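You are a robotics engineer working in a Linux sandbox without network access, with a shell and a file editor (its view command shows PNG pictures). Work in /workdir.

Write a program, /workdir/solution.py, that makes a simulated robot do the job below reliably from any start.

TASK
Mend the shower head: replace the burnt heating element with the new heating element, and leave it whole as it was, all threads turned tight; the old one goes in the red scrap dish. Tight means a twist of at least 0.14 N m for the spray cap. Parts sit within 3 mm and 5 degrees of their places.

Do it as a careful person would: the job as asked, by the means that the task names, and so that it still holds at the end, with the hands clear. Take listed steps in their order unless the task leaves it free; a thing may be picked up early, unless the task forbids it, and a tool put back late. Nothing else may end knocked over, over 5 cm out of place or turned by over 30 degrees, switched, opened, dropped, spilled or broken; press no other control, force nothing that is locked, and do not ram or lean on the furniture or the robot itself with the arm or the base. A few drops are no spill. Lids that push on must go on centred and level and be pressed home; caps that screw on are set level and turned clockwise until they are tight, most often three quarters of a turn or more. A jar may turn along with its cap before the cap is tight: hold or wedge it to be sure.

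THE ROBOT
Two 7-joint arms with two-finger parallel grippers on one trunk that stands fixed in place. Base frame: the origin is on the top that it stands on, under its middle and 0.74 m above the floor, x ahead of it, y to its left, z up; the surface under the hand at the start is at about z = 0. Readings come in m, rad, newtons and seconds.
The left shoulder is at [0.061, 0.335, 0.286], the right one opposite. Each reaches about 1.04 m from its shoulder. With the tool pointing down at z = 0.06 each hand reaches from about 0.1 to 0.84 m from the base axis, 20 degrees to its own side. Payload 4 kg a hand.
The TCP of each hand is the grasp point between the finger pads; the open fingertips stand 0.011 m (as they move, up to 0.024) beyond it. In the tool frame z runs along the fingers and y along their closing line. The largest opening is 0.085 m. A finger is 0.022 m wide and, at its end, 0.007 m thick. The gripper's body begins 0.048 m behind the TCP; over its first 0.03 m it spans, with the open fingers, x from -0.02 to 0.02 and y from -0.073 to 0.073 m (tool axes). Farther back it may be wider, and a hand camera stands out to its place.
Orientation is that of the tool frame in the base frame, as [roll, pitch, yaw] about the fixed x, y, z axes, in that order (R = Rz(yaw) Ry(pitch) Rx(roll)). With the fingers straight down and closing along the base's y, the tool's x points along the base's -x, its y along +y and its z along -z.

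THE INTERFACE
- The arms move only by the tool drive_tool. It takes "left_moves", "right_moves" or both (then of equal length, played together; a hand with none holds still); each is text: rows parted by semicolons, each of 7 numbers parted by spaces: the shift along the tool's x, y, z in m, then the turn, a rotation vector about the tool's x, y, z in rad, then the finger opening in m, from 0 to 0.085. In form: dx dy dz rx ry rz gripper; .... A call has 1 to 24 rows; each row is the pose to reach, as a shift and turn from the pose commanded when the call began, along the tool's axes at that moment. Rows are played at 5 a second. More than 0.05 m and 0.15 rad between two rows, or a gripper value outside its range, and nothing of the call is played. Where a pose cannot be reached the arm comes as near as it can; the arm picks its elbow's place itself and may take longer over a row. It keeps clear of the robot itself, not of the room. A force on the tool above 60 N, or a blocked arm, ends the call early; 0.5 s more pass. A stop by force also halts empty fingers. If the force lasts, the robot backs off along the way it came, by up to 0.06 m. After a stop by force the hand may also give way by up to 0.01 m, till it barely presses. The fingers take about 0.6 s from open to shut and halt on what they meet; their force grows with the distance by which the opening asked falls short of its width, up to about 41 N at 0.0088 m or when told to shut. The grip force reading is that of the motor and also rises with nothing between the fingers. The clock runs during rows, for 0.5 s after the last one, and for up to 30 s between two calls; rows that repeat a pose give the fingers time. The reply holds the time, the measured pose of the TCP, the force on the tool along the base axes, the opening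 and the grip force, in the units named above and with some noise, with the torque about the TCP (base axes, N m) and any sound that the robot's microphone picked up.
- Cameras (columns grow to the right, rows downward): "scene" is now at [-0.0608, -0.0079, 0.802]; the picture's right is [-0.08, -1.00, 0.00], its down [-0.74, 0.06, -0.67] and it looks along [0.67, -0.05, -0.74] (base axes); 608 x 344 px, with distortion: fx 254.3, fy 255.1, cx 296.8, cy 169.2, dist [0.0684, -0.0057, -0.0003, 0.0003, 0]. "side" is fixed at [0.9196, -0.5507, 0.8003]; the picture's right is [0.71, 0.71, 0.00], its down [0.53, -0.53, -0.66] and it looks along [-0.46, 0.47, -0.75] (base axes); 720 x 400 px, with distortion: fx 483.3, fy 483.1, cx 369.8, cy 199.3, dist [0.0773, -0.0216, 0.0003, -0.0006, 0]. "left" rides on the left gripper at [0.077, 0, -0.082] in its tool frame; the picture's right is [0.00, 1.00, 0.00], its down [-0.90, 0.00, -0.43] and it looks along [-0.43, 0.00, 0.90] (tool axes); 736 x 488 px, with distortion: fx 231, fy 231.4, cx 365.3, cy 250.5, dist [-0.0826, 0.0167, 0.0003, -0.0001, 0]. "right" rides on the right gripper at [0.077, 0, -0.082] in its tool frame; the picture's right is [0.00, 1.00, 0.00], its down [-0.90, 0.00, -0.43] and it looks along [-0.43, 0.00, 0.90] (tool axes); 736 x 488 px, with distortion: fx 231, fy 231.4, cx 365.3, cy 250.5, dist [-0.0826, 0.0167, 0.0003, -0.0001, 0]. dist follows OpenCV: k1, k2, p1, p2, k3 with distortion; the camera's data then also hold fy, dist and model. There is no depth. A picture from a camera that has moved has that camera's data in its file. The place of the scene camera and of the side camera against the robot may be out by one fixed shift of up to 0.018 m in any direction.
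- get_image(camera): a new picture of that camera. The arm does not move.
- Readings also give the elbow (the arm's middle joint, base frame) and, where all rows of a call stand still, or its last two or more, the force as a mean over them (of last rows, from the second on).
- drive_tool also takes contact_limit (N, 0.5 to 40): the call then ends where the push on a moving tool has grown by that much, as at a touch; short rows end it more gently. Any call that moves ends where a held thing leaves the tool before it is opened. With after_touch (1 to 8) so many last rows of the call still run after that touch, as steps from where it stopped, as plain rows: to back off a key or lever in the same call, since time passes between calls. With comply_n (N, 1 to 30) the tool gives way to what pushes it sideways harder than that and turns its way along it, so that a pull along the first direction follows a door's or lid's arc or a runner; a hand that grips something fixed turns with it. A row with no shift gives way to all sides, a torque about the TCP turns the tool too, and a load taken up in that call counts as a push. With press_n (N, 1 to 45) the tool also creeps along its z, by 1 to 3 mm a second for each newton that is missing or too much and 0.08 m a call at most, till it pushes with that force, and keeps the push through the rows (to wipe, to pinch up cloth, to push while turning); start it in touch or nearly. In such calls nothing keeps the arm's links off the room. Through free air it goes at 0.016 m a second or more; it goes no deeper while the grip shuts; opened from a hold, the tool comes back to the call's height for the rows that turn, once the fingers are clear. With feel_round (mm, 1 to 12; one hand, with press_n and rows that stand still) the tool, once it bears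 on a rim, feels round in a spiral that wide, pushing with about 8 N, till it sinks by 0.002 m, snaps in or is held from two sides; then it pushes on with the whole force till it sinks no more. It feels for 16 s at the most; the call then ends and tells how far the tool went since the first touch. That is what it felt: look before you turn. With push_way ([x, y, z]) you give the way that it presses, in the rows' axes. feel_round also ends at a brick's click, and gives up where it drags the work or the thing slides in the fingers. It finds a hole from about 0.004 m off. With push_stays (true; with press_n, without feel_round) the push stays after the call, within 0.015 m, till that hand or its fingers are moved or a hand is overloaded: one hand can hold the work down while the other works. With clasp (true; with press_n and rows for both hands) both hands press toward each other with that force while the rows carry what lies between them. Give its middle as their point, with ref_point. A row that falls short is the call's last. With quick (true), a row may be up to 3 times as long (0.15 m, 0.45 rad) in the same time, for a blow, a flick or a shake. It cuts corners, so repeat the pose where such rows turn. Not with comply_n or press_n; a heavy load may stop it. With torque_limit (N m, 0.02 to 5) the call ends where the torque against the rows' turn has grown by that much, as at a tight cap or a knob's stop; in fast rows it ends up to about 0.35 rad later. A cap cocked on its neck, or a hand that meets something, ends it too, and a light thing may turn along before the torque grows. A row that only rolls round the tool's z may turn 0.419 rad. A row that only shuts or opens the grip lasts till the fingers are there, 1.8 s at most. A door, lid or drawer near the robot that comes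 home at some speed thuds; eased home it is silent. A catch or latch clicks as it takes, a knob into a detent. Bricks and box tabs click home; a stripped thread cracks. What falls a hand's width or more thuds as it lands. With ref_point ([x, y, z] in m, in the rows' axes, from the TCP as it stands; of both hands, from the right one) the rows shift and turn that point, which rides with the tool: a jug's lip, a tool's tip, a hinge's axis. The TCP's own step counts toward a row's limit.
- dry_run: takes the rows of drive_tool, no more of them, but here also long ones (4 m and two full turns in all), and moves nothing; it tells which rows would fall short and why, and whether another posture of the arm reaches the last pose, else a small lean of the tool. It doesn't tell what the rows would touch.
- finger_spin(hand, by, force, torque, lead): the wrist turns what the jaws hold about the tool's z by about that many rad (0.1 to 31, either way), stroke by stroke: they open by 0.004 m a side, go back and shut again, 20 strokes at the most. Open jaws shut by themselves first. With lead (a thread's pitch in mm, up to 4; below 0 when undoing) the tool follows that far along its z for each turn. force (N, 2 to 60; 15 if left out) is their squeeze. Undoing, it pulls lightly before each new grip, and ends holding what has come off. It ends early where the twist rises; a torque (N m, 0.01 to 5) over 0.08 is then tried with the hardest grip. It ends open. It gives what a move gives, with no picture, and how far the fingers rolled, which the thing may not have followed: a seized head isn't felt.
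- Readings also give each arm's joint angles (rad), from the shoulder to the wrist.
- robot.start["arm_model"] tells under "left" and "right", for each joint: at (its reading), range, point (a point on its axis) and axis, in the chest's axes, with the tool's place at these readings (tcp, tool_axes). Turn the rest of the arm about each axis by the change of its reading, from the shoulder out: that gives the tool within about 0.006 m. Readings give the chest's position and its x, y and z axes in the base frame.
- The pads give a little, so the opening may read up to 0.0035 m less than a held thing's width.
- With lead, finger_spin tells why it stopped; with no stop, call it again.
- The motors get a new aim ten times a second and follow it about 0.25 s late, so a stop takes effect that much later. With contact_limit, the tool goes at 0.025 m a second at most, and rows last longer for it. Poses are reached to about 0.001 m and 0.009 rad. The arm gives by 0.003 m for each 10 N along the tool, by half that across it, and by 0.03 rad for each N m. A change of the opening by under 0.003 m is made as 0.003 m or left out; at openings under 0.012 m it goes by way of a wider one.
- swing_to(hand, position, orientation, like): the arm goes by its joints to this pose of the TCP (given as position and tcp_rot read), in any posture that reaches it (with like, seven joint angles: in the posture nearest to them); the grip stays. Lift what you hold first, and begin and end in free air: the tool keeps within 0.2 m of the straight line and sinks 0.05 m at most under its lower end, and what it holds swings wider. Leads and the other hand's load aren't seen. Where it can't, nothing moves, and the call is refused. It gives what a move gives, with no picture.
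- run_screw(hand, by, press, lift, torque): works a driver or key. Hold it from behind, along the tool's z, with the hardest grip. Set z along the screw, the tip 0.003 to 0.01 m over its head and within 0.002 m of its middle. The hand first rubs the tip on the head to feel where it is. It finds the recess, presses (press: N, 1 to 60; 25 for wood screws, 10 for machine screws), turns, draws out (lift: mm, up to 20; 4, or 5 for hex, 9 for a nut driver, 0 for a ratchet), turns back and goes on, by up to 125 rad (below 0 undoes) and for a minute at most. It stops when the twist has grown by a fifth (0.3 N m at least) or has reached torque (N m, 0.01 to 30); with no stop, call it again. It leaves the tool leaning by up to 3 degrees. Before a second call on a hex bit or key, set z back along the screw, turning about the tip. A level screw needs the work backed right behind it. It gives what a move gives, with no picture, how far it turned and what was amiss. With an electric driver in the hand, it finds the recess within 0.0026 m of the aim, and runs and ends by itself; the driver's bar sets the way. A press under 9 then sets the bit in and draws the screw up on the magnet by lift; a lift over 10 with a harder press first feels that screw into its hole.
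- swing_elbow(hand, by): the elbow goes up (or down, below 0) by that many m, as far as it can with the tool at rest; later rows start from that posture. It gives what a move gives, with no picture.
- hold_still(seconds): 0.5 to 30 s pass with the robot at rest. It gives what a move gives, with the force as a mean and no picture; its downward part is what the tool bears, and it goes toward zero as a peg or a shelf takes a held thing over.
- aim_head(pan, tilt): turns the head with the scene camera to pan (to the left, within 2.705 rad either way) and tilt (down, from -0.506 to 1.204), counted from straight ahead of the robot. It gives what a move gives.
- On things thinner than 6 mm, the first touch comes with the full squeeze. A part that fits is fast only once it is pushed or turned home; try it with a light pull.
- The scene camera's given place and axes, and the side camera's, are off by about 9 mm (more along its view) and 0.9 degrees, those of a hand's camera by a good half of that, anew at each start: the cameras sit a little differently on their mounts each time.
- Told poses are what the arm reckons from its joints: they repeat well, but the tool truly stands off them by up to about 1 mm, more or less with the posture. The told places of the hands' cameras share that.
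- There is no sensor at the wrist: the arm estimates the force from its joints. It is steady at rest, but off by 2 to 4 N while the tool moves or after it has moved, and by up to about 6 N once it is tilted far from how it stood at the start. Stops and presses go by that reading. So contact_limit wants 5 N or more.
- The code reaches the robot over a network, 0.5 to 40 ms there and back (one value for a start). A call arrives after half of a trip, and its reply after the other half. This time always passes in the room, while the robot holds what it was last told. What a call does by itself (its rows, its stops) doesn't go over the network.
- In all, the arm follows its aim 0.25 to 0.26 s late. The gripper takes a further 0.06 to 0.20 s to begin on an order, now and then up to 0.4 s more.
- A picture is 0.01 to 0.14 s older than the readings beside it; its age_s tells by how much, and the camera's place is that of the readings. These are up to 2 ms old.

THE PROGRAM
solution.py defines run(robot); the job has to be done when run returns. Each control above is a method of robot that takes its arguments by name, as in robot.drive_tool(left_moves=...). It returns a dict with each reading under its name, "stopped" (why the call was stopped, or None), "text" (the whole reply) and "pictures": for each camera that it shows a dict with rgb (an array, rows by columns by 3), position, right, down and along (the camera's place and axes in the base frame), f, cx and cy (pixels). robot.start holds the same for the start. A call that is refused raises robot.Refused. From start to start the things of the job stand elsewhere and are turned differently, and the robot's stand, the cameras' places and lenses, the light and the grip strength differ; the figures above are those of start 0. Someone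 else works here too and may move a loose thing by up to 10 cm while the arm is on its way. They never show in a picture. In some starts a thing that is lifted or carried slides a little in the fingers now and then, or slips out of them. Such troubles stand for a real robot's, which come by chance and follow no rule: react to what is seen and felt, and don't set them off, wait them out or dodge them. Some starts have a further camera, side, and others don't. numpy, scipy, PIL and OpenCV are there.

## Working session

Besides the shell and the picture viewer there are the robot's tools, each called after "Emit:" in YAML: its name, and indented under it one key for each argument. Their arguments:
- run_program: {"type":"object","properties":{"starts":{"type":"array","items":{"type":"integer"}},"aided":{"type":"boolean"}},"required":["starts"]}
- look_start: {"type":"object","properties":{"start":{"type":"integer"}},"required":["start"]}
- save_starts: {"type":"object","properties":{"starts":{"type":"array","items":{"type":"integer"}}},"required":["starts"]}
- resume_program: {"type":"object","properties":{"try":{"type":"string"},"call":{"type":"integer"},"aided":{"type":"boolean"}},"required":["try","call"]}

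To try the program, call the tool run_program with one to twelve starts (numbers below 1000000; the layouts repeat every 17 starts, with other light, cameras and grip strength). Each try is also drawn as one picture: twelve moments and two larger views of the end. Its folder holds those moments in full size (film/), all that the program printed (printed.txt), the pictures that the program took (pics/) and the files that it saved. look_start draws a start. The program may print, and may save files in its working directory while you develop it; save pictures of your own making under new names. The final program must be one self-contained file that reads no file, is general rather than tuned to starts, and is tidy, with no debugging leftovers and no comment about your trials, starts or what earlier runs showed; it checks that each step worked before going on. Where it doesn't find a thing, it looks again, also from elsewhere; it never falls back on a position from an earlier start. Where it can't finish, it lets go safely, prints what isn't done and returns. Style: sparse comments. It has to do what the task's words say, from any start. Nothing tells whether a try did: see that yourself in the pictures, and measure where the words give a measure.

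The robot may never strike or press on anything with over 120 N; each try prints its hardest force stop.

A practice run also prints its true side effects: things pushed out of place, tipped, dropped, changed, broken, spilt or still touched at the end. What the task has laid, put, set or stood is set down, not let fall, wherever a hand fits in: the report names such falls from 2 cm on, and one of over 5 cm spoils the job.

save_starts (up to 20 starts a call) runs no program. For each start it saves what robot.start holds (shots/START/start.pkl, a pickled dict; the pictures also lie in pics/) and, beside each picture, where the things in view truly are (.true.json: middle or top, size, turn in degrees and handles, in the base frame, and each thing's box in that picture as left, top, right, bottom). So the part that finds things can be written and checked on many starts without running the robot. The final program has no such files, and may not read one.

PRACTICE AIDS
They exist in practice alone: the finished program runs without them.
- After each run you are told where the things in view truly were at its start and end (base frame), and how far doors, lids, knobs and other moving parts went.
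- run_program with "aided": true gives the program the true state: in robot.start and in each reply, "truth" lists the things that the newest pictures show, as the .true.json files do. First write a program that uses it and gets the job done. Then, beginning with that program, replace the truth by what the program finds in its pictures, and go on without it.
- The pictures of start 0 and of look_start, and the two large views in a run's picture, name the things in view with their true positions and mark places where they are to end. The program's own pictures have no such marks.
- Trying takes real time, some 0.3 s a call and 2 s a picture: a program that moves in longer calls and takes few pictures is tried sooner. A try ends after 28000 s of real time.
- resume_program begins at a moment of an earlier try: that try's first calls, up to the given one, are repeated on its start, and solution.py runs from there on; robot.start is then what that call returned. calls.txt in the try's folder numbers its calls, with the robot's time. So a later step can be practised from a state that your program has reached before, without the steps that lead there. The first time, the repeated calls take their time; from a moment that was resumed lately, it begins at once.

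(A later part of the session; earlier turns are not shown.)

View /workdir/v/a.png

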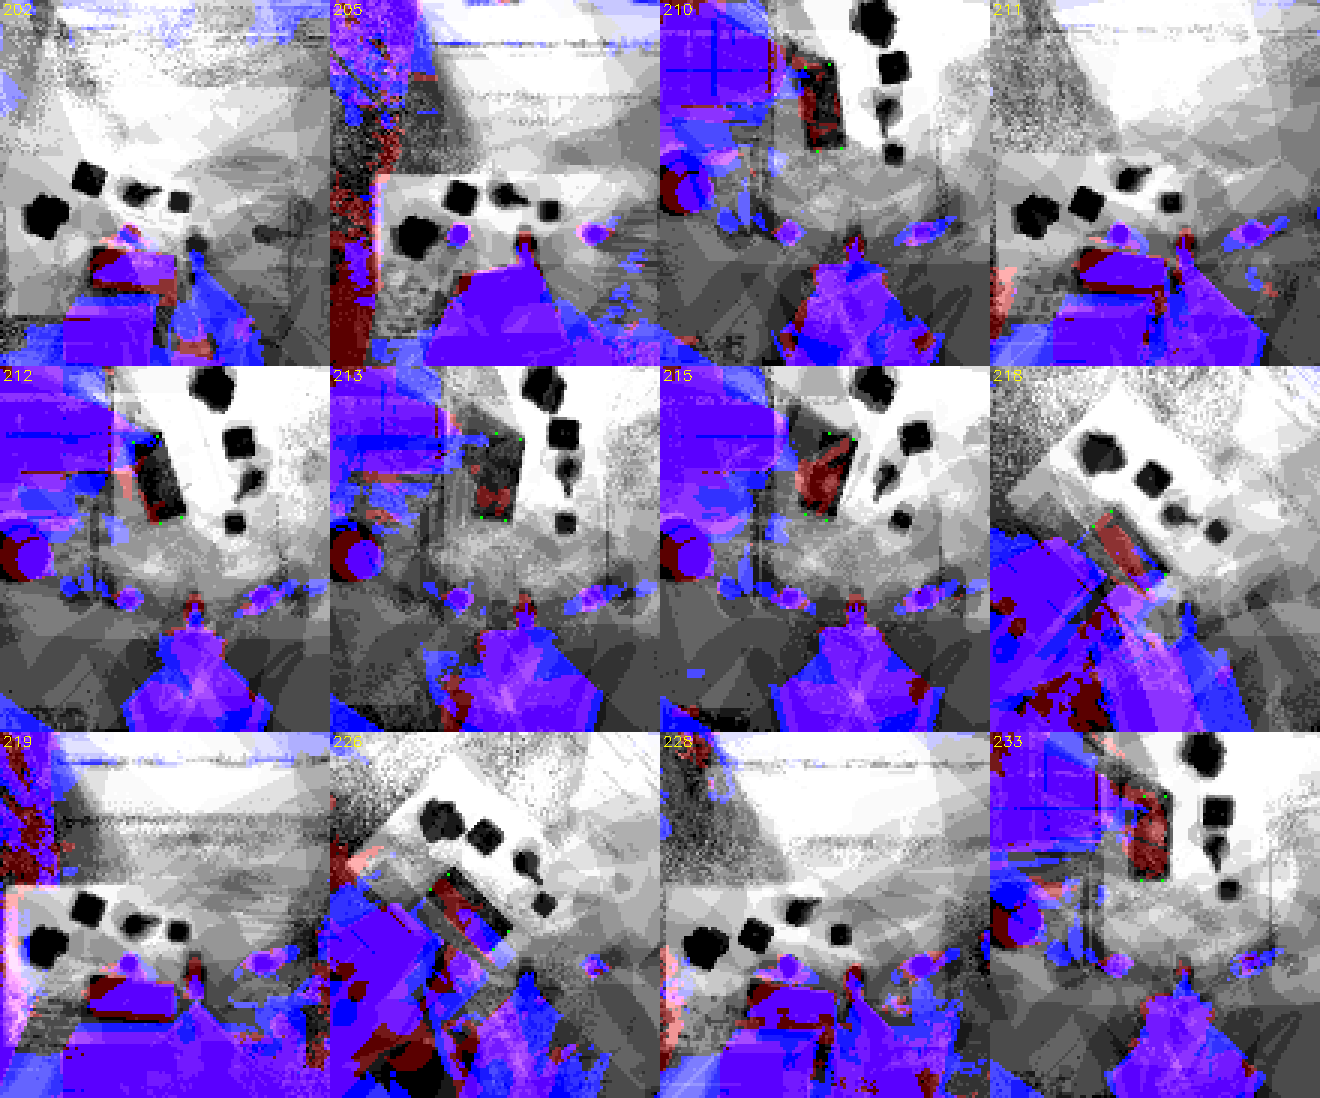

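```bash
cd /workdir/dev; ls; ls src; cat src/d_space.py; cat maps.py; cat final.sh
```

```text
aid.py
audit.py
base.py
cal.py
dbg.py
draw.py
e1.py
e10.py
e2.py
e3.py
e4.py
e5.py
e6.py
e7.py
e8.py
e9.py
ed.py
ends.py
events.py
final.sh
forces.py
g1.txt
g2.txt
geo.py
h7.py
ih.py
lg.py
maps.py
maps2.py
maps3.py
mk.sh
model.py
off.py
pulls.py
s1.py
seen.py
shares.py
smoke.py
solution_053.py
solution_064.py
solution_074.py
solution_078.py
src
src_028
src_033
src_034
src_038
src_048
src_050
src_051
src_053
src_057
src_062
src_074
src_078
swings.npy
t1.py
t10.py
t11.py
t12.py
t13.py
t14.py
t15.py
t16.py
t17.py
t18.py
t19.py
t2.py
t20.py
t21.py
t22.py
t23.py
t24.py
t25.py
t26.py
t27.py
t28.py
t29.py
t3.py
t30.py
t31.py
t32.py
t33.py
t34.py
t35.py
t36.py
t37.py
t38.py
t39.py
t4.py
t40.py
t41.py
t42.py
t43.py
t44.py
t45.py
t46.py
t47.py
t48.py
t49.py
t5.py
t50.py
t51.py
t52.py
t53.py
t54.py
t55.py
t56.py
t6.py
t7.py
t8.py
t9.py
unused.py
util.py
vt.py
wrap.py
x.py
a_geom.py
b_chain.py
c_view.py
cz_match.py
d_space.py
e_arm.py
f_things.py
h_job.py
class Space:
    """The room round the robot. What no camera has looked through counts as taken."""

    CELL, ORIGIN, SHAPE = 0.015, np.array([-0.6, -1.2, 0.0]), (122, 161, 44)
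    CEILING, OVERHANG = 0.48, 0.38

    def __init__(self):
        self.grid = self.ORIGIN + self.CELL * np.moveaxis(np.indices(self.SHAPE), 0, -1)
        self.ground = self.grid[:, :, 0]
        self.taken = self.grid[..., 2] <= self.CEILING
        self.wood, self.plain = np.zeros((2, *self.SHAPE[:2]))
        self.things = []
        self.refresh()

    def refresh(self):
        level = int(self.OVERHANG / self.CELL)
        self.taken[..., level:] = np.logical_and.accumulate(self.taken[..., level:], 2)
        labels, _ = ndimage.label(self.taken)
        self.taken &= np.isin(labels, labels[..., :3]) | large_parts(self.taken, 400)
        outside, inside = (ndimage.distance_transform_edt(mask) for mask in (~self.taken, self.taken))
        self.field = self.CELL * (outside - inside)

    def carve(self, view, doubt, shower):
        """Frees what lies in front of table, floor, flat things and shower, less `doubt` pixels."""
        backdrop = view.mask('backdrop').astype(np.uint8)
        outline = [at_height(shower, z) + r * heading(around(16)) for r, z in ((0.135, 0.02), (0.075, 0.11))]
        pixels, inside = view.project(np.concatenate(outline))
        if inside.any():
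            cv2.fillConvexPoly(backdrop, cv2.convexHull(pixels[inside].astype(np.int32)), 1)
        backdrop = large_parts(cv2.morphologyEx(backdrop, cv2.MORPH_CLOSE, np.ones((3, 3))), 2500)
        backdrop = cv2.distanceTransform(backdrop.astype(np.uint8), cv2.DIST_L2, 3) > doubt
        self.taken[self.taken] = view.sample(backdrop, self.grid[self.taken]) < 0.5
        # The table's grain runs one way, while the floor is speckled.
        speckle = view.sample(cv2.blur(np.sqrt(abs(cv2.cornerMinEigenVal(view.light, 5))), (5, 5)), self.ground)
        wood = view.sample(view.mask('wood'), self.ground) > 0.99
        if wood.any():
            self.wood += wood
            self.plain += wood & (speckle < np.sqrt(np.percentile(speckle[wood], [10, 80]).prod()).clip(0.011, 0.016))

    def table(self):
        """For each ground cell, the distances to the table's edge and to whatever lies on it."""
        plain = ndimage.binary_opening(self.plain > 0.55 * self.wood, iterations=2)
        labels, _ = ndimage.label(plain)
        near = np.min([norm(self.ground - at_height(t.position, 0), axis=2) for t in self.things], 0) < 0.2
        cells = np.argwhere(plain & np.isin(labels, labels[near]) & large_parts(plain, 100))
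        top = np.zeros(plain.shape, np.uint8)
        if len(cells):
            cv2.fillConvexPoly(top, cv2.convexHull(cells[:, ::-1].astype(np.int32)), 1)
        return [self.CELL * ndimage.distance_transform_edt(m) for m in (top, self.wood > 0)]

    def distance(self, points, ignored=(), table=True):
        cells = np.moveaxis((points - self.ORIGIN) / self.CELL, -1, 0)
        gap = ndimage.map_coordinates(self.field, cells, order=1, mode='nearest')
        if table:
            gap = np.minimum(gap, points[..., 2])
        for thing in self.things:
            if thing not in ignored:
                for top, radius in thing.pillars():
                    aside, above = norm(points[..., :2] - top[:2], axis=-1) - radius, points[..., 2] - top[2]
                    within = np.maximum(aside, above).clip(None, 0)
                    gap = np.minimum(gap, np.hypot(aside.clip(0), above.clip(0)) + within)
        return gap


def large_parts(mask, least):
    labels, _ = ndimage.label(mask)
    return (np.bincount(labels.ravel()) >= least)[labels] & (labels > 0)


from off import *
import os
TR={s:tru(s) for s in range(17)}
TRIES=[d for r in ('063','064','074','078') for d in sorted(glob.glob(f'/workdir/runs/{r}_*'))]
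def load(d):
    s=int(d.split('start')[1]); T=TR[s%17]
    fs=[f for f in sorted(glob.glob(d+'/pics/*.png')) if not os.path.basename(f).startswith('000')][:12]
    places=[at_height(np.array(T[n].get('centre',T[n].get('top')),float),0) for n in ('shower scrap','new heating element','spray cap')]
    V=[]
    for f in fs:
        j=json.load(open(f[:-4]+'.json')); j['rgb']=np.array(Image.open(f).convert('RGB'))
        v=View(j,None); v.far='scene' in f; v.name=os.path.basename(f)[:-4]
        if not v.far:
            C=np.column_stack([[0,1,0],[-0.9026,0,-0.4305],[-0.4305,0,0.9026]]); R=v.axes@C.T; p=v.position-R@[0.077,0,-0.082]
            v.hide([x.moved(p,R) for x in gripper_solids(0 if len(V) in (0,2) else 0.085)],12)
        v.learn_table(np.concatenate([p+0.12*heading(around(30)) for p in places])); V.append(v)
    L=T.get('shower leaflet'); P=None
    if L:
        u,w=np.meshgrid(np.linspace(-.21,.21,29),np.linspace(0.25,1,16))
        P=np.stack([u,-0.0965+w*0.153,0.265*w],-1).reshape(-1,3)@turn(np.radians(L['yaw'])*UP).T+at_height(np.array(L['centre']),0)
    return s,V,places,P
def build(V,places):
    sp=Space()
    for v in V: sp.carve(v,7 if v.far else 4,places[2])
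    sp.refresh(); return sp
def score(sp,places,P):
    zone=(norm(sp.ground-places[2],axis=2)<0.5)
    vol=int(sp.taken[zone].sum())
    return (round(1000*sp.distance(P,table=False).max()) if P is not None else None),vol
if __name__=='__main__':
    o=[]
    for d in TRIES:
        s,V,places,P=load(d); o.append((s%17,s,*score(build(V,places),places,P)))
    for l in range(17): print('L%d'%l,[x[1:] for x in o if x[0]==l])
#!/bin/bash
cd /workdir/dev && cat src/*.py > ../solution.py && python -c "import py_compile;py_compile.compile('../solution.py',doraise=True)" && wc -l ../solution.py
```

```bash
cd /workdir/dev; cat maps3.py; cat maps2.py; grep -n "survey" -A60 src/h_job.py | sed -n 1,140p
```

```text
from maps import *
ims=[]
for d in TRIES:
    if d.split('start')[1] not in '205 211 202 219 228 213 212 218 215 210 233 226'.split(): continue
    s,V,places,P=load(d); sp=build(V,places)
    im=np.dstack([sp.wood*25,sp.wood*25,sp.wood*25]).clip(0,255); im[sp.taken[...,20],2]=255; im[sp.taken[...,10],0]+=90
    if P is not None:
        for p in P[[0,28,-29,-1]]: i,j=((p-sp.ORIGIN)/sp.CELL).round().astype(int)[:2]; im[i,j]=(0,255,0)
    im=cv2.resize(im[::-1,::-1][:,15:125].clip(0,255).astype(np.uint8),None,fx=3,fy=3,interpolation=0); cv2.putText(im,str(s),(2,14),0,0.5,(255,255,0)); ims.append(im)
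mont(ims,4)
from maps import *
import sys
ims=[]
for d in TRIES:
    if d.split('start')[1] not in sys.argv[1:]: continue
    s,V,places,P=load(d); sp=Space(); bad=[]
    for v in V:
        sp.grid=P[None,None]; sp.taken=np.ones((1,1,len(P)),bool); sp.carve(v,7 if v.far else 4,places[2]); bad.append(~sp.taken[0,0])
    print(s,[(v.name[4],int(b.sum())) for v,b in zip(V,bad)])
    k=np.argmax([b.sum() for b in bad]); v=V[k]; px,ins=v.project(P); im=v.rgb.copy()
    for p in px[bad[k]]: cv2.circle(im,(int(p[0]),int(p[1])),1,(0,255,0),-1)
    x,y=px[ins].mean(0).astype(int); im=np.pad(im,((130,130),(170,170),(0,0)))[y:y+260,x:x+340].copy()
    cv2.putText(im,'%d %s w%.2f'%(s,v.name,v.wood),(2,14),0,0.5,(255,255,0)); ims.append(im)
mont(ims,4)
055/056: turn_over handover, lower() bump check, doubt() added; testing via resume 054_start195 call 130
057: 195 recovered fully (src_057). next: regression on slip starts, then final.sh + unaided batch on 202+
058: dev 7/7 on src_057 (slips are random per run)
062: outline fix ok (src_062). building final, unaided on 202+
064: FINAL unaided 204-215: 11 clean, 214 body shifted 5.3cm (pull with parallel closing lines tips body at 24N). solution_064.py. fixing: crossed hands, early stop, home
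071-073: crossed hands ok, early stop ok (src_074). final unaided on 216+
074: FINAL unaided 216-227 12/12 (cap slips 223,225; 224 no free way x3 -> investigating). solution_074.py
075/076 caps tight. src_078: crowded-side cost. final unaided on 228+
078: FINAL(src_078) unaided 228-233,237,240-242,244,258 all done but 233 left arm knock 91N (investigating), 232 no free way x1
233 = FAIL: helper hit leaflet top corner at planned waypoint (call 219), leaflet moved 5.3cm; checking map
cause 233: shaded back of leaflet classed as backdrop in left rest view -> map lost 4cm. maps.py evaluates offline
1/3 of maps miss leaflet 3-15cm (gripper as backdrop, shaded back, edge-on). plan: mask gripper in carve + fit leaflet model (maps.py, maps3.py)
29:    def survey(self):
30-        """Finds the things roughly and maps the free room."""
31-        rig, body, ahead = self.rig, self.body, np.array([0.2, 0, 0])
32-        near, far = [], []
33-        for arm in rig.arms:
34-            arm.rest()
35-            for opening in (0, 0.085):
36-                arm.grip(opening)
37-                near.append(arm.look().learn_table(plane(ahead, 0.2, 0.02)))
38-            arm.note_ledge(near[-2:])
39-        for pan in (-0.8, 0.8, 0.0):
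40-            rig.call('aim_head', pan=pan, tilt=1.0)
41-            far.append(rig.look('scene').learn_table(plane(ahead, 0.2, 0.02)))
42-        for thing in (self.dish, self.tray):
43-            self.spot(thing, ahead, (far, 0.85), (near, 0.85))
44-        self.spot(body, (self.dish.position + self.tray.position) / 2, (far, 0.4), (near, 0.4), (far + near, 0.85))
45-        self.main, self.helper = sorted(rig.arms, key=lambda arm: abs(arm.reach(body.position) - 0.46))
46-        things = [self.dish, self.tray, body]
47-        near += [self.overlook(self.helper, thing.position) for thing in (body, self.tray)]
48-        self.helper.rest()
49-        near += [self.overlook(self.main, thing.position) for thing in things]
50-        for view in far + near:
51-            view.learn_table(np.concatenate([thing.position + 0.12 * heading(around(30)) for thing in things]))
52-        for thing in things:
53-            self.spot(thing, thing.position, (near[-3:], 0.2), (near + far, 0.3))
54-        self.spot(self.new, self.tray.position, (near[-3:], 0.12), (near + far, 0.3))
55-        for view in far + near:
56-            self.space.carve(view, 7 if view in far else 4, body.position)
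57-        self.space.wood[norm(self.space.ground - body.position, axis=2) < 0.125] += 0.01
58-        self.space.refresh()
59-
60-    def spot(self, thing, near, *chances):
61-        for views, within in chances:
62-            for place in peaks(*[thing.likelihood(view, near, within) for view in views]):
63-                return thing.stand(self.ground(thing, place), azimuth(place))
64-        raise Trouble(f'the {thing.name} is not in sight')
65-
66-    def ground(self, thing, place):
67-        """The point of the table, the tray or the dish under a place."""
68-        inside = any(norm((place - dish.position)[:2]) < 0.8 * dish.radius for dish in (self.tray, self.dish))
69-        return at_height(place, 0.004 * (inside and isinstance(thing, Element)))
70-
71-    def overlook(self, arm, place):
72-        out = azimuth(place - arm.chain.shoulder)
73-        poses = []
74-        for back, lean, z in product(np.arange(-0.2, 0.6, 0.05), (0, 0.45, 0.8), (0.53, 0.6, 0.67)):
75-            cost = 8 * abs(back) + abs(lean - 0.45) - 4 * z
76-            poses.append(Pose(at_height(place, z) - back * heading(out), downward(out, lean, out + PI), cost))
77-        arm.go(arm.choose(poses))
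78-        return arm.look()
79-
80-    def inspect(self, arm, place, distance, side=0.0, aside=0.0):
81-        """A picture in which a place lies clear of the fingers."""
82-        out = azimuth(place - arm.chain.shoulder)
83-        poses = []
84-        for angle, lean, more in product(around(8), (0, 0.4, 0.8), (0, 0.05, 0.12)):
85-            rotation = downward(out + side + angle, lean, out + PI)
86-            cost = abs(wrap(angle)) + 2 * lean + 15 * more
87-            poses.append(Pose(place - rotation @ [0.06, aside, distance + more], rotation, cost))
88-        arm.go(arm.choose(poses))
89-        return arm.look()
--
636:                ('find the things', self.survey),
637-                ('calibrate the camera', lambda: self.calibrate(self.main)),
638-                ('make room', self.bring_near),
639-                ('fetch the new element', self.fetch),
640-                *[(f'take out the {part.name}', partial(self.remove, part)) for part in [*covers, self.old]],
641-                *[(f'put in the {part.name}', partial(self.mount, part)) for part in [self.new, *covers[::-1]]],
642-                ('put the shower head back', self.put_back),
643-                ('clear the hands', lambda: self.main.rest())]
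644-
645-
646-def run(robot):
647-    job = Job(robot)
648-    steps = job.steps()
649-    for index, (_, step) in enumerate(steps):
650-        if amiss := job.attempt(step):
651-            job.let_go()
652-            print(f'Stopped because {amiss}. Not done:', '; '.join(name for name, _ in steps[index:]))
653-            return
654-    print('The new element is in, the shower head is shut tight and the burnt element is in the dish.')
```

```bash
cd /workdir/dev; cat src/c_view.py src/cz_match.py; cat off.py; cat src/a_geom.py
```

```text
class View:
    """A picture with the pose of its camera, and the spheres that block its sight."""

    def __init__(self, picture, spheres):
        self.rgb = picture['rgb'].astype(np.float32)
        red, green, blue = np.log(cv2.GaussianBlur(self.rgb, (0, 0), 1) + 4).transpose(2, 0, 1)
        self.warmth, self.green, self.light = red - blue, green - (red + blue) / 2, (red + green + blue) / 3
        self.red = red - green
        self.spheres, self.clear = spheres, np.ones(self.light.shape, np.float32)
        axes = np.column_stack([picture[name] for name in ('right', 'down', 'along')])
        self.told = np.array(picture['position']), turn(turn_vector(axes))
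        self.position, self.axes = self.told
        self.focal = np.array([picture['f'], picture.get('fy', picture['f'])])
        self.centre = np.array([picture['cx'], picture['cy']])
        self.dist = np.array(picture.get('dist', [0] * 5), float)
        self.size = np.array(self.rgb.shape[1::-1])

    def mount(self, error):
        """Corrects the told pose by a shift and a turn in the camera's own axes."""
        position, axes = self.told
        self.position, self.axes = position + axes @ error[:3], axes @ turn(error[3:])
        return self

    def project(self, points):
        """Pixels of points, and whether they lie in the picture."""
        local = (points - self.position) @ self.axes
        depth = np.maximum(local[..., 2], 1e-3)
        x, y = (local[..., 0] / depth).clip(-3, 3), (local[..., 1] / depth).clip(-3, 3)
        k1, k2, p1, p2, k3 = self.dist
        r2 = x * x + y * y
        gain = 1 + r2 * (k1 + r2 * (k2 + r2 * k3)) + 2 * p1 * y + 2 * p2 * x
        pixels = np.stack([x * gain + p2 * r2, y * gain + p1 * r2], -1) * self.focal + self.centre
        inside = (depth > 0.01) & (r2 < 6) & (pixels >= 0).all(-1) & (pixels <= self.size - 1).all(-1)
        return pixels, inside

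    def on_plane(self, pixels, position, rotation):
        """Where the rays of pixels meet the x-y plane of a frame, in that frame."""
        flat = cv2.undistortPoints(((pixels - self.centre) / self.focal)[:, None], np.eye(3), self.dist)[:, 0]
        rays = np.column_stack([flat, np.ones(len(flat))]) @ self.axes.T @ rotation
        eye = (self.position - position) @ rotation
        return (eye - rays * eye[2] / np.minimum(rays[:, 2:], -1e-3))[:, :2]

    @cached_property
    def dots(self):
        """Pixels of small spots that are darker than all that is round them."""
        grey = np.log(self.rgb.mean(2) + 4)
        fine = cv2.GaussianBlur(grey, (0, 0), 0.9)
        depth = cv2.GaussianBlur(grey, (0, 0), 2.2) - fine
        lone = cv2.erode(fine, cv2.circle(np.zeros((7, 7), np.uint8), (3, 3), 3, 1)) - fine > 0.05
        rows, columns = np.argwhere((lone & (depth == cv2.dilate(depth, np.ones((5, 5)))))[1:-1, 1:-1]).T + 1
        before, after = (np.array([depth[rows, columns + k], depth[rows + k, columns]]) for k in (-1, 1))
        offsets = (before - after) / (before + after - 2 * depth[rows, columns] - 1e-9) / 2
        return np.r_[([columns, rows] + offsets).T, [[0, 0]]]

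    def sample(self, image, points):
        pixels, inside = self.project(points)
        return lookup(np.asarray(image, np.float32), pixels) * inside

    def sees(self, points):
        """Whether points are in the picture and not behind an arm or its load."""
        rays = points.reshape(-1, 3) - self.position
        length = norm(rays, axis=1, keepdims=True)
        centres = self.spheres[0] - self.position
        along = rays / length @ centres.T
        hidden = (along > 0) & (along < length) & ((centres ** 2).sum(1) - along ** 2 < self.spheres[1] ** 2)
        return (self.sample(self.clear, points) > 0.99) & ~hidden.any(1).reshape(points.shape[:-1])

    def hide(self, solids, margin=1):
        for solid in solids:
            corners = solid.contour(self)[1].round().astype(np.int32)
            cv2.polylines(cv2.fillConvexPoly(self.clear, corners, 0), [corners], True, 0, 2 * margin)
        return self

    def learn_table(self, points):
        """Takes the table's warmth and brightness from points that mostly lie on it."""
        points = points[self.sample((self.warmth > 0.25) & (abs(self.green - 0.05) < 0.1), points) > 0.99]
        known = len(points) > 10
        self.wood = np.median(self.sample(self.warmth, points)) if known else 0.45
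        self.lit = np.median(self.sample(self.light, points)) if known else np.median(self.light)
        return self

    def mask(self, colour):
        warmth, green, light = self.warmth - self.wood, self.green, self.light - self.lit
        pale = (self.warmth < 0.55 * self.wood) & (abs(green) < 0.13)
        return {'red': lambda: (green < -0.2) & (warmth > 0),
                'green': lambda: (green > 0.22) & (warmth < 0),
                'white': lambda: pale & (light > -0.35) & (warmth > -0.48),
                'blue': lambda: (warmth < -0.85) & (green < 0.22),
                'orange': lambda: (warmth > 0.5) & (green > -0.2) & (self.red > 0.3),
                'black': lambda: (warmth < -0.15) & (light < -0.55),
                'wood': lambda: (self.warmth > 0.68 * self.wood) & (warmth < 0.22) & (abs(green - 0.05) < 0.1),
                'backdrop': lambda: (self.warmth > 0.68 * self.wood) | (green > 0.13)}[colour]()

    def spots(self, colour, radius, near, within):
        """How well each place at the height of `near` fits a round patch of a colour."""
        cell = max(radius / 8, 0.002)
        grid = plane(near, within + 2 * radius, cell)
        patch = self.sample(self.mask(colour), grid)
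        patch[patch > 0] *= self.sees(grid[patch > 0])
        r = norm(plane(np.zeros(3), 2 * radius, cell), axis=2) / radius
        inner, outer = r < 1, (r > 1.5) & (r < 1.9)
        score = cv2.filter2D(patch, -1, inner / inner.sum() - outer / outer.sum())
        nearness = np.interp(norm(grid - near, axis=2), [0, within], [1, 0.4], right=0)
        return grid, ndimage.gaussian_filter(score, 2) * nearness

    def circles(self, channel, edges, near, within):
        """How well each place at the height of `near` fits the middle of edges (radius, contrast)."""
        grid, offsets = plane(near, within + 0.06, 0.0015), plane(np.zeros(3), 0.06, 0.0015)
        slopes = np.gradient(ndimage.gaussian_filter(self.sample(getattr(self, channel), grid), 0.7))
        slopes /= np.hypot(*slopes) + 0.02
        r = norm(offsets, axis=2) + 1e-9
        rings = sum(-np.sign(contrast) * np.exp(-((r - radius) / 0.0015) ** 2) for radius, contrast in edges)
        score = sum(cv2.filter2D(slopes[k], -1, rings * offsets[..., k] / r) for k in (0, 1)) / abs(rings).sum()
        return grid, score * (norm(grid - near, axis=2) < within)


def lookup(image, pixels):
    return ndimage.map_coordinates(image, [pixels[..., 1], pixels[..., 0]], order=1, mode='nearest')


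def plane(centre, reach, cell):
    steps = cell * np.arange(-int(reach / cell), int(reach / cell) + 1)
    return centre + np.stack(np.meshgrid(steps, steps, [0], indexing='ij'), -1)[:, :, 0]


def peaks(*maps):
    """The places at which maps of (grid, score) peak, the highest first."""
    score = np.max([score for _, score in maps], 0)
    found = (score == ndimage.maximum_filter(score, 9)) & (score > 0.08)
    return list(maps[0][0][found][np.argsort(-score[found])])


HOLE_RINGS = np.array([0.029, 0.037, 0.045])
SHIFTS, TILTS, SPIN = np.split(np.diag([0.01, 0.01, 0.01, 0.3, 0.3, 0.3]), [3, 5])


class Solid:
    """A convex piece of a thing; in `channel` it exceeds its surroundings by about `contrast`."""

    def __init__(self, points, channel=None, contrast=0.0, flat=False):
        self.points, self.channel, self.contrast, self.flat = np.array(points), channel, contrast, flat

    def moved(self, position, rotation=np.eye(3), shown=True):
        channel = self.channel if shown else None
        return Solid(position + self.points @ rotation.T, channel, self.contrast, self.flat and shown)

    def contour(self, view):
        """Corners of its outline in space and in the picture, with the sides that start there."""
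        pixels = view.project(self.points)[0]
        order = cv2.convexHull(pixels.astype(np.float32), returnPoints=False)[:, 0]
        return self.points[order], pixels[order], pixels[np.roll(order, -1)] - pixels[order]

    def covers(self, view, pixels, margin):
        _, corners, sides = self.contour(view)
        normals = sides[:, ::-1] * [1, -1] / (norm(sides, axis=1, keepdims=True) + 1e-9)
        return (pixels @ normals.T - (corners * normals).sum(1)).max(-1) < margin * (len(corners) > 2)


def cylinder(radius, *heights):
    return np.concatenate([radius * heading(around(48)) + z * UP for z in heights])


def box(xs, ys, zs):
    return np.array(list(product(xs, ys, zs)))


def visible_edges(view, solids):
    """Points along the outlines that show, their normals in the picture, and their solids."""
    found = []
    depth = [norm(solid.points.mean(0) - view.position) for solid in solids]
    for solid, own in zip(solids, depth):
        if solid.channel:
            corners, _, sides = solid.contour(view)
            lengths = norm(sides, axis=1) + 1e-9
            along = np.linspace(0, lengths.sum(), int(min(lengths.sum() / 2, 90)) + 2)[1:-1]
            share, side = np.modf(np.interp(along, np.r_[0, lengths.cumsum()], np.arange(len(sides) + 1)))
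            side = side.astype(int)
            points = corners[side] + share[:, None] * (np.roll(corners, -1, 0) - corners)[side]
            pixels, shown = view.project(points)[0], view.sees(points)
            for other, distance in zip(solids, depth):
                if other is not solid and not other.flat and (distance < own or other.channel == solid.channel):
                    shown &= ~other.covers(view, pixels, 1)
            found.append((points[shown], (sides[:, ::-1] * [1, -1] / lengths[:, None])[side[shown]], solid))
    return found


def edge_marks(view, points, normals, solid, reach):
    """For each quarter pixel across an outline, how clearly an edge of the right kind lies there."""
    pixels = view.project(points)[0][:, None] + normals[:, None] * np.arange(-reach - 5, reach + 6)[:, None] / 4
    profile = lookup(getattr(view, solid.channel), pixels)
    step = (ndimage.gaussian_filter1d(profile[:, :-10] - profile[:, 10:], 2)[..., None] / solid.contrast).max(2)
    return (step == ndimage.maximum_filter1d(step, 9)) * np.tanh((step - 0.2).clip(0))


def edge_rates(view, points, normals, pose, freedoms):
    """How many quarter pixels each freedom moves each point across the outline."""
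    nudged = points + 0.01 * (freedoms[:, None, :3] + np.cross(freedoms[:, None, 3:], points - pose.position))
    return 400 * ((view.project(nudged)[0] - view.project(points)[0]) * normals).sum(2)


def lattice(count, dimensions):
    return np.array(list(product(np.linspace(-1, 1, count), repeat=dimensions)))


def match_outline(views, solids, pose, freedoms, rounds=(1, 0.5, 0.2, 0.08), bias=0.01):
    """The pose at which the outline best meets the pictures' edges, and the share that does.

    Each row of `freedoms` is the largest shift and turn to try.
    """
    count = 13 if len(freedoms) <= 3 else 3
    steps, total, share = lattice(count, len(freedoms)), 0, 0
    for scale in rounds:
        placed = [solid.moved(pose.position, pose.rotation) for solid in solids]
        edges = [(view, *edge) for view in views for edge in visible_edges(view, placed) if len(edge[0])]
        if sum(len(edge[1]) for edge in edges) < 12:
            return pose, 0
        rates = scale * np.hstack([edge_rates(*edge[:3], pose, freedoms) for edge in edges])
        reach, blur = int(abs(rates).sum(0).max()) + 12, max(3.5, 0.72 * norm(rates, axis=0).max() / (count - 1))
        marks = np.concatenate([edge_marks(*edge, reach) for edge in edges])
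        marks = (2.5 * blur * ndimage.gaussian_filter1d(marks, blur)).clip(0, 1)
        shares = marks[np.arange(len(marks)), (steps @ rates + reach + 0.5).astype(int)].sum(1) / (len(marks) + 10)
        best = (shares - bias * norm(total + scale * steps, axis=1) ** 2).argmax()
        total, share = total + scale * steps[best], shares[best]
        pose = pose.moved(scale * steps[best] @ freedoms)
    return pose, share


def match_any_yaw(view, solids, place, yaws, freedoms):
    return best_match(match_outline([view], solids, Pose(place, turn(yaw * UP)), freedoms) for yaw in yaws)


def best_match(matches):
    return max(matches, key=lambda match: match[1])


def hole_radii(view, dots, face):
    return norm(view.on_plane(dots, face.position, face.rotation), axis=1)


def nearest_rings(radii):
    return HOLE_RINGS[abs(radii[:, None] - HOLE_RINGS).argmin(1)]


def ring_misses(view, dots, face):
    """How far dots lie from the nearest ring of holes in the cap's face."""
    radii = hole_radii(view, dots, face)
    return radii - nearest_rings(radii)


def match_holes(view, face, freedoms):
    """The pose of the cap's face, from a rough one, and the dots that are its holes."""
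    radii = norm(plane(np.zeros(3), 0.05, 0.001), axis=2) - HOLE_RINGS[1]
    pattern = np.cos(2 * PI * radii / 0.008) * (abs(radii) < 0.012)
    votes = []
    for z in np.arange(-3, 4) * 0.005:
        flat = view.on_plane(view.dots, face.position + z * face.rotation[:, 2], face.rotation)
        counts = np.histogram2d(*1000 * flat.T, np.arange(-180.5, 181))[0]
        _, most, _, (y, x) = cv2.minMaxLoc(cv2.filter2D(counts, -1, pattern))
        votes.append((most, (x - 180) / 1000, (y - 180) / 1000, z))
    face = Pose(face.position + face.rotation @ max(votes)[1:], face.rotation)
    for tolerance in (0.0025, 0.002, 0.001):
        holes = view.dots[abs(ring_misses(view, view.dots, face)) < tolerance]
        if len(holes) > 12:
            fit = least_squares(lambda x: 1000 * ring_misses(view, holes, face.moved(x @ freedoms)),
                                np.zeros(len(freedoms)), loss='soft_l1', f_scale=0.2)
            face = face.moved(fit.x @ freedoms)
    misses = abs(ring_misses(view, view.dots, face))
    facing = (view.position - face.position) @ face.rotation[:, 2] > 0.06
    likely = facing and (misses < 0.0008).sum() > 0.7 * (misses < 0.004).sum()
    return face, view.dots[(misses < 0.0008) & likely]


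from util import *
exec(compile(src()+open('dbg.py').read(),'solution','exec'))
def replay(t,n=9999):
    J=Job(_Replay(None,f'/workdir/runs/{t}/log.pkl',n))
    try: J.run()
    except Exception as e: print('end',repr(e))
    return J
def mapimg(J):
    sp=J.space;edge,bare=sp.table();h=(sp.taken*sp.grid[...,2]).max(2)
    a=np.dstack([h/.48*255,(edge>0)*100+(np.minimum(edge,bare)>0)*80,sp.taken[...,12]*255])
    for p in [t.position for t in sp.things]+[x.chain.shoulder for x in J.rig.arms]: i,j=((p-sp.ORIGIN)/sp.CELL).round().astype(int)[:2];a[i-1:i+2,j-1:j+2]=255
    return a[::-1,::-1][5:105,20:140]
def views(run,s,sel=lambda k,e:True):
    S,L=log(run,s);out=[]
    if 'scene' not in S['pictures'] or 'arm_model' not in S: S=next(x for x in (pickle.load(open(f,'rb'))[0] for f in sorted(glob.glob(f'/workdir/runs/*_start{s}/log.pkl'))) if 'scene' in x['pictures'] and 'arm_model' in x)
    class FR: start=S
    rig=Rig(FR)
    for k,e in enumerate(L,1):
        if e['pictures'] and sel(k,e):
            rig.reading.update(e);rig.call=lambda *a,**b:e
            for a,m in zip(rig.arms,e['mounts']): a.mount=m
            v=rig.look(list(e['pictures'])[0]);v.e=e;v.k=k;out.append(v)
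    return out
def rect(v,c,reach,cell):
    g=plane(np.array(c,float),reach,cell)
    return np.dstack([v.sample(v.rgb[...,i],g) for i in range(3)])[::-1,::-1].copy()
class _NoRobot:
    Refused=KeyError
    def __getattr__(s,n): raise StopIteration(n)
def cp(t,k): return _load(_NoRobot(),t,k)
"""Replaces the burnt heating element of a shower head with two arms."""
from contextlib import suppress
from functools import cached_property, partial
from itertools import product

import cv2
import numpy as np
from scipy import ndimage
from scipy.optimize import least_squares
from scipy.sparse.csgraph import dijkstra
from scipy.spatial.distance import cdist
from scipy.spatial.transform import Rotation

PI = np.pi
UP = np.array([0.0, 0.0, 1.0])
norm = np.linalg.norm


class Trouble(Exception):
    """A step did not work."""


class Refusal(Trouble):
    """The robot did not take an order."""


FAULTS = Trouble, ValueError, IndexError, cv2.error  # a useless picture can leave a fit without data


def wrap(angle, period=2 * PI):
    return (angle + period / 2) % period - period / 2


def around(count):
    return np.arange(count) * 2 * PI / count


def heading(angle):
    return np.stack([np.cos(angle), np.sin(angle), np.zeros_like(angle, float)], -1)


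def azimuth(vector):
    return np.arctan2(vector[..., 1], vector[..., 0])


def at_height(point, z):
    return np.array([point[0], point[1], z])


def turn(vector):
    return Rotation.from_rotvec(vector).as_matrix()


def turn_vector(rotation):
    return Rotation.from_matrix(rotation).as_rotvec()


def downward(yaw, lean=0.0, toward=0.0):
    """Fingers down, camera side at `yaw`, the wrist leaning to the azimuth `toward`."""
    level = np.column_stack([heading(yaw), heading(yaw - PI / 2), -UP])
    return turn(lean * heading(toward + PI / 2)) @ level


class Pose:
    def __init__(self, position, rotation, cost=0.0, swivel=None):
        self.position, self.rotation, self.cost, self.swivel = position, rotation, cost, swivel

    def raised(self, rise, back=0.0, out=0.0):
        """Higher up, back from the camera's side and drawn out along the fingers."""
        shift = rise * UP - back * heading(azimuth(self.rotation[..., 0])) - out * self.rotation[..., 2]
        return Pose(self.position + shift, self.rotation, self.cost, self.swivel)

    def moved(self, motion):
        return Pose(self.position + motion[:3], turn(motion[3:]) @ self.rotation)

    def gap(self, other):
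        return norm(self.position - other.position) + 0.04 * norm(self.rotation - other.rotation)
```

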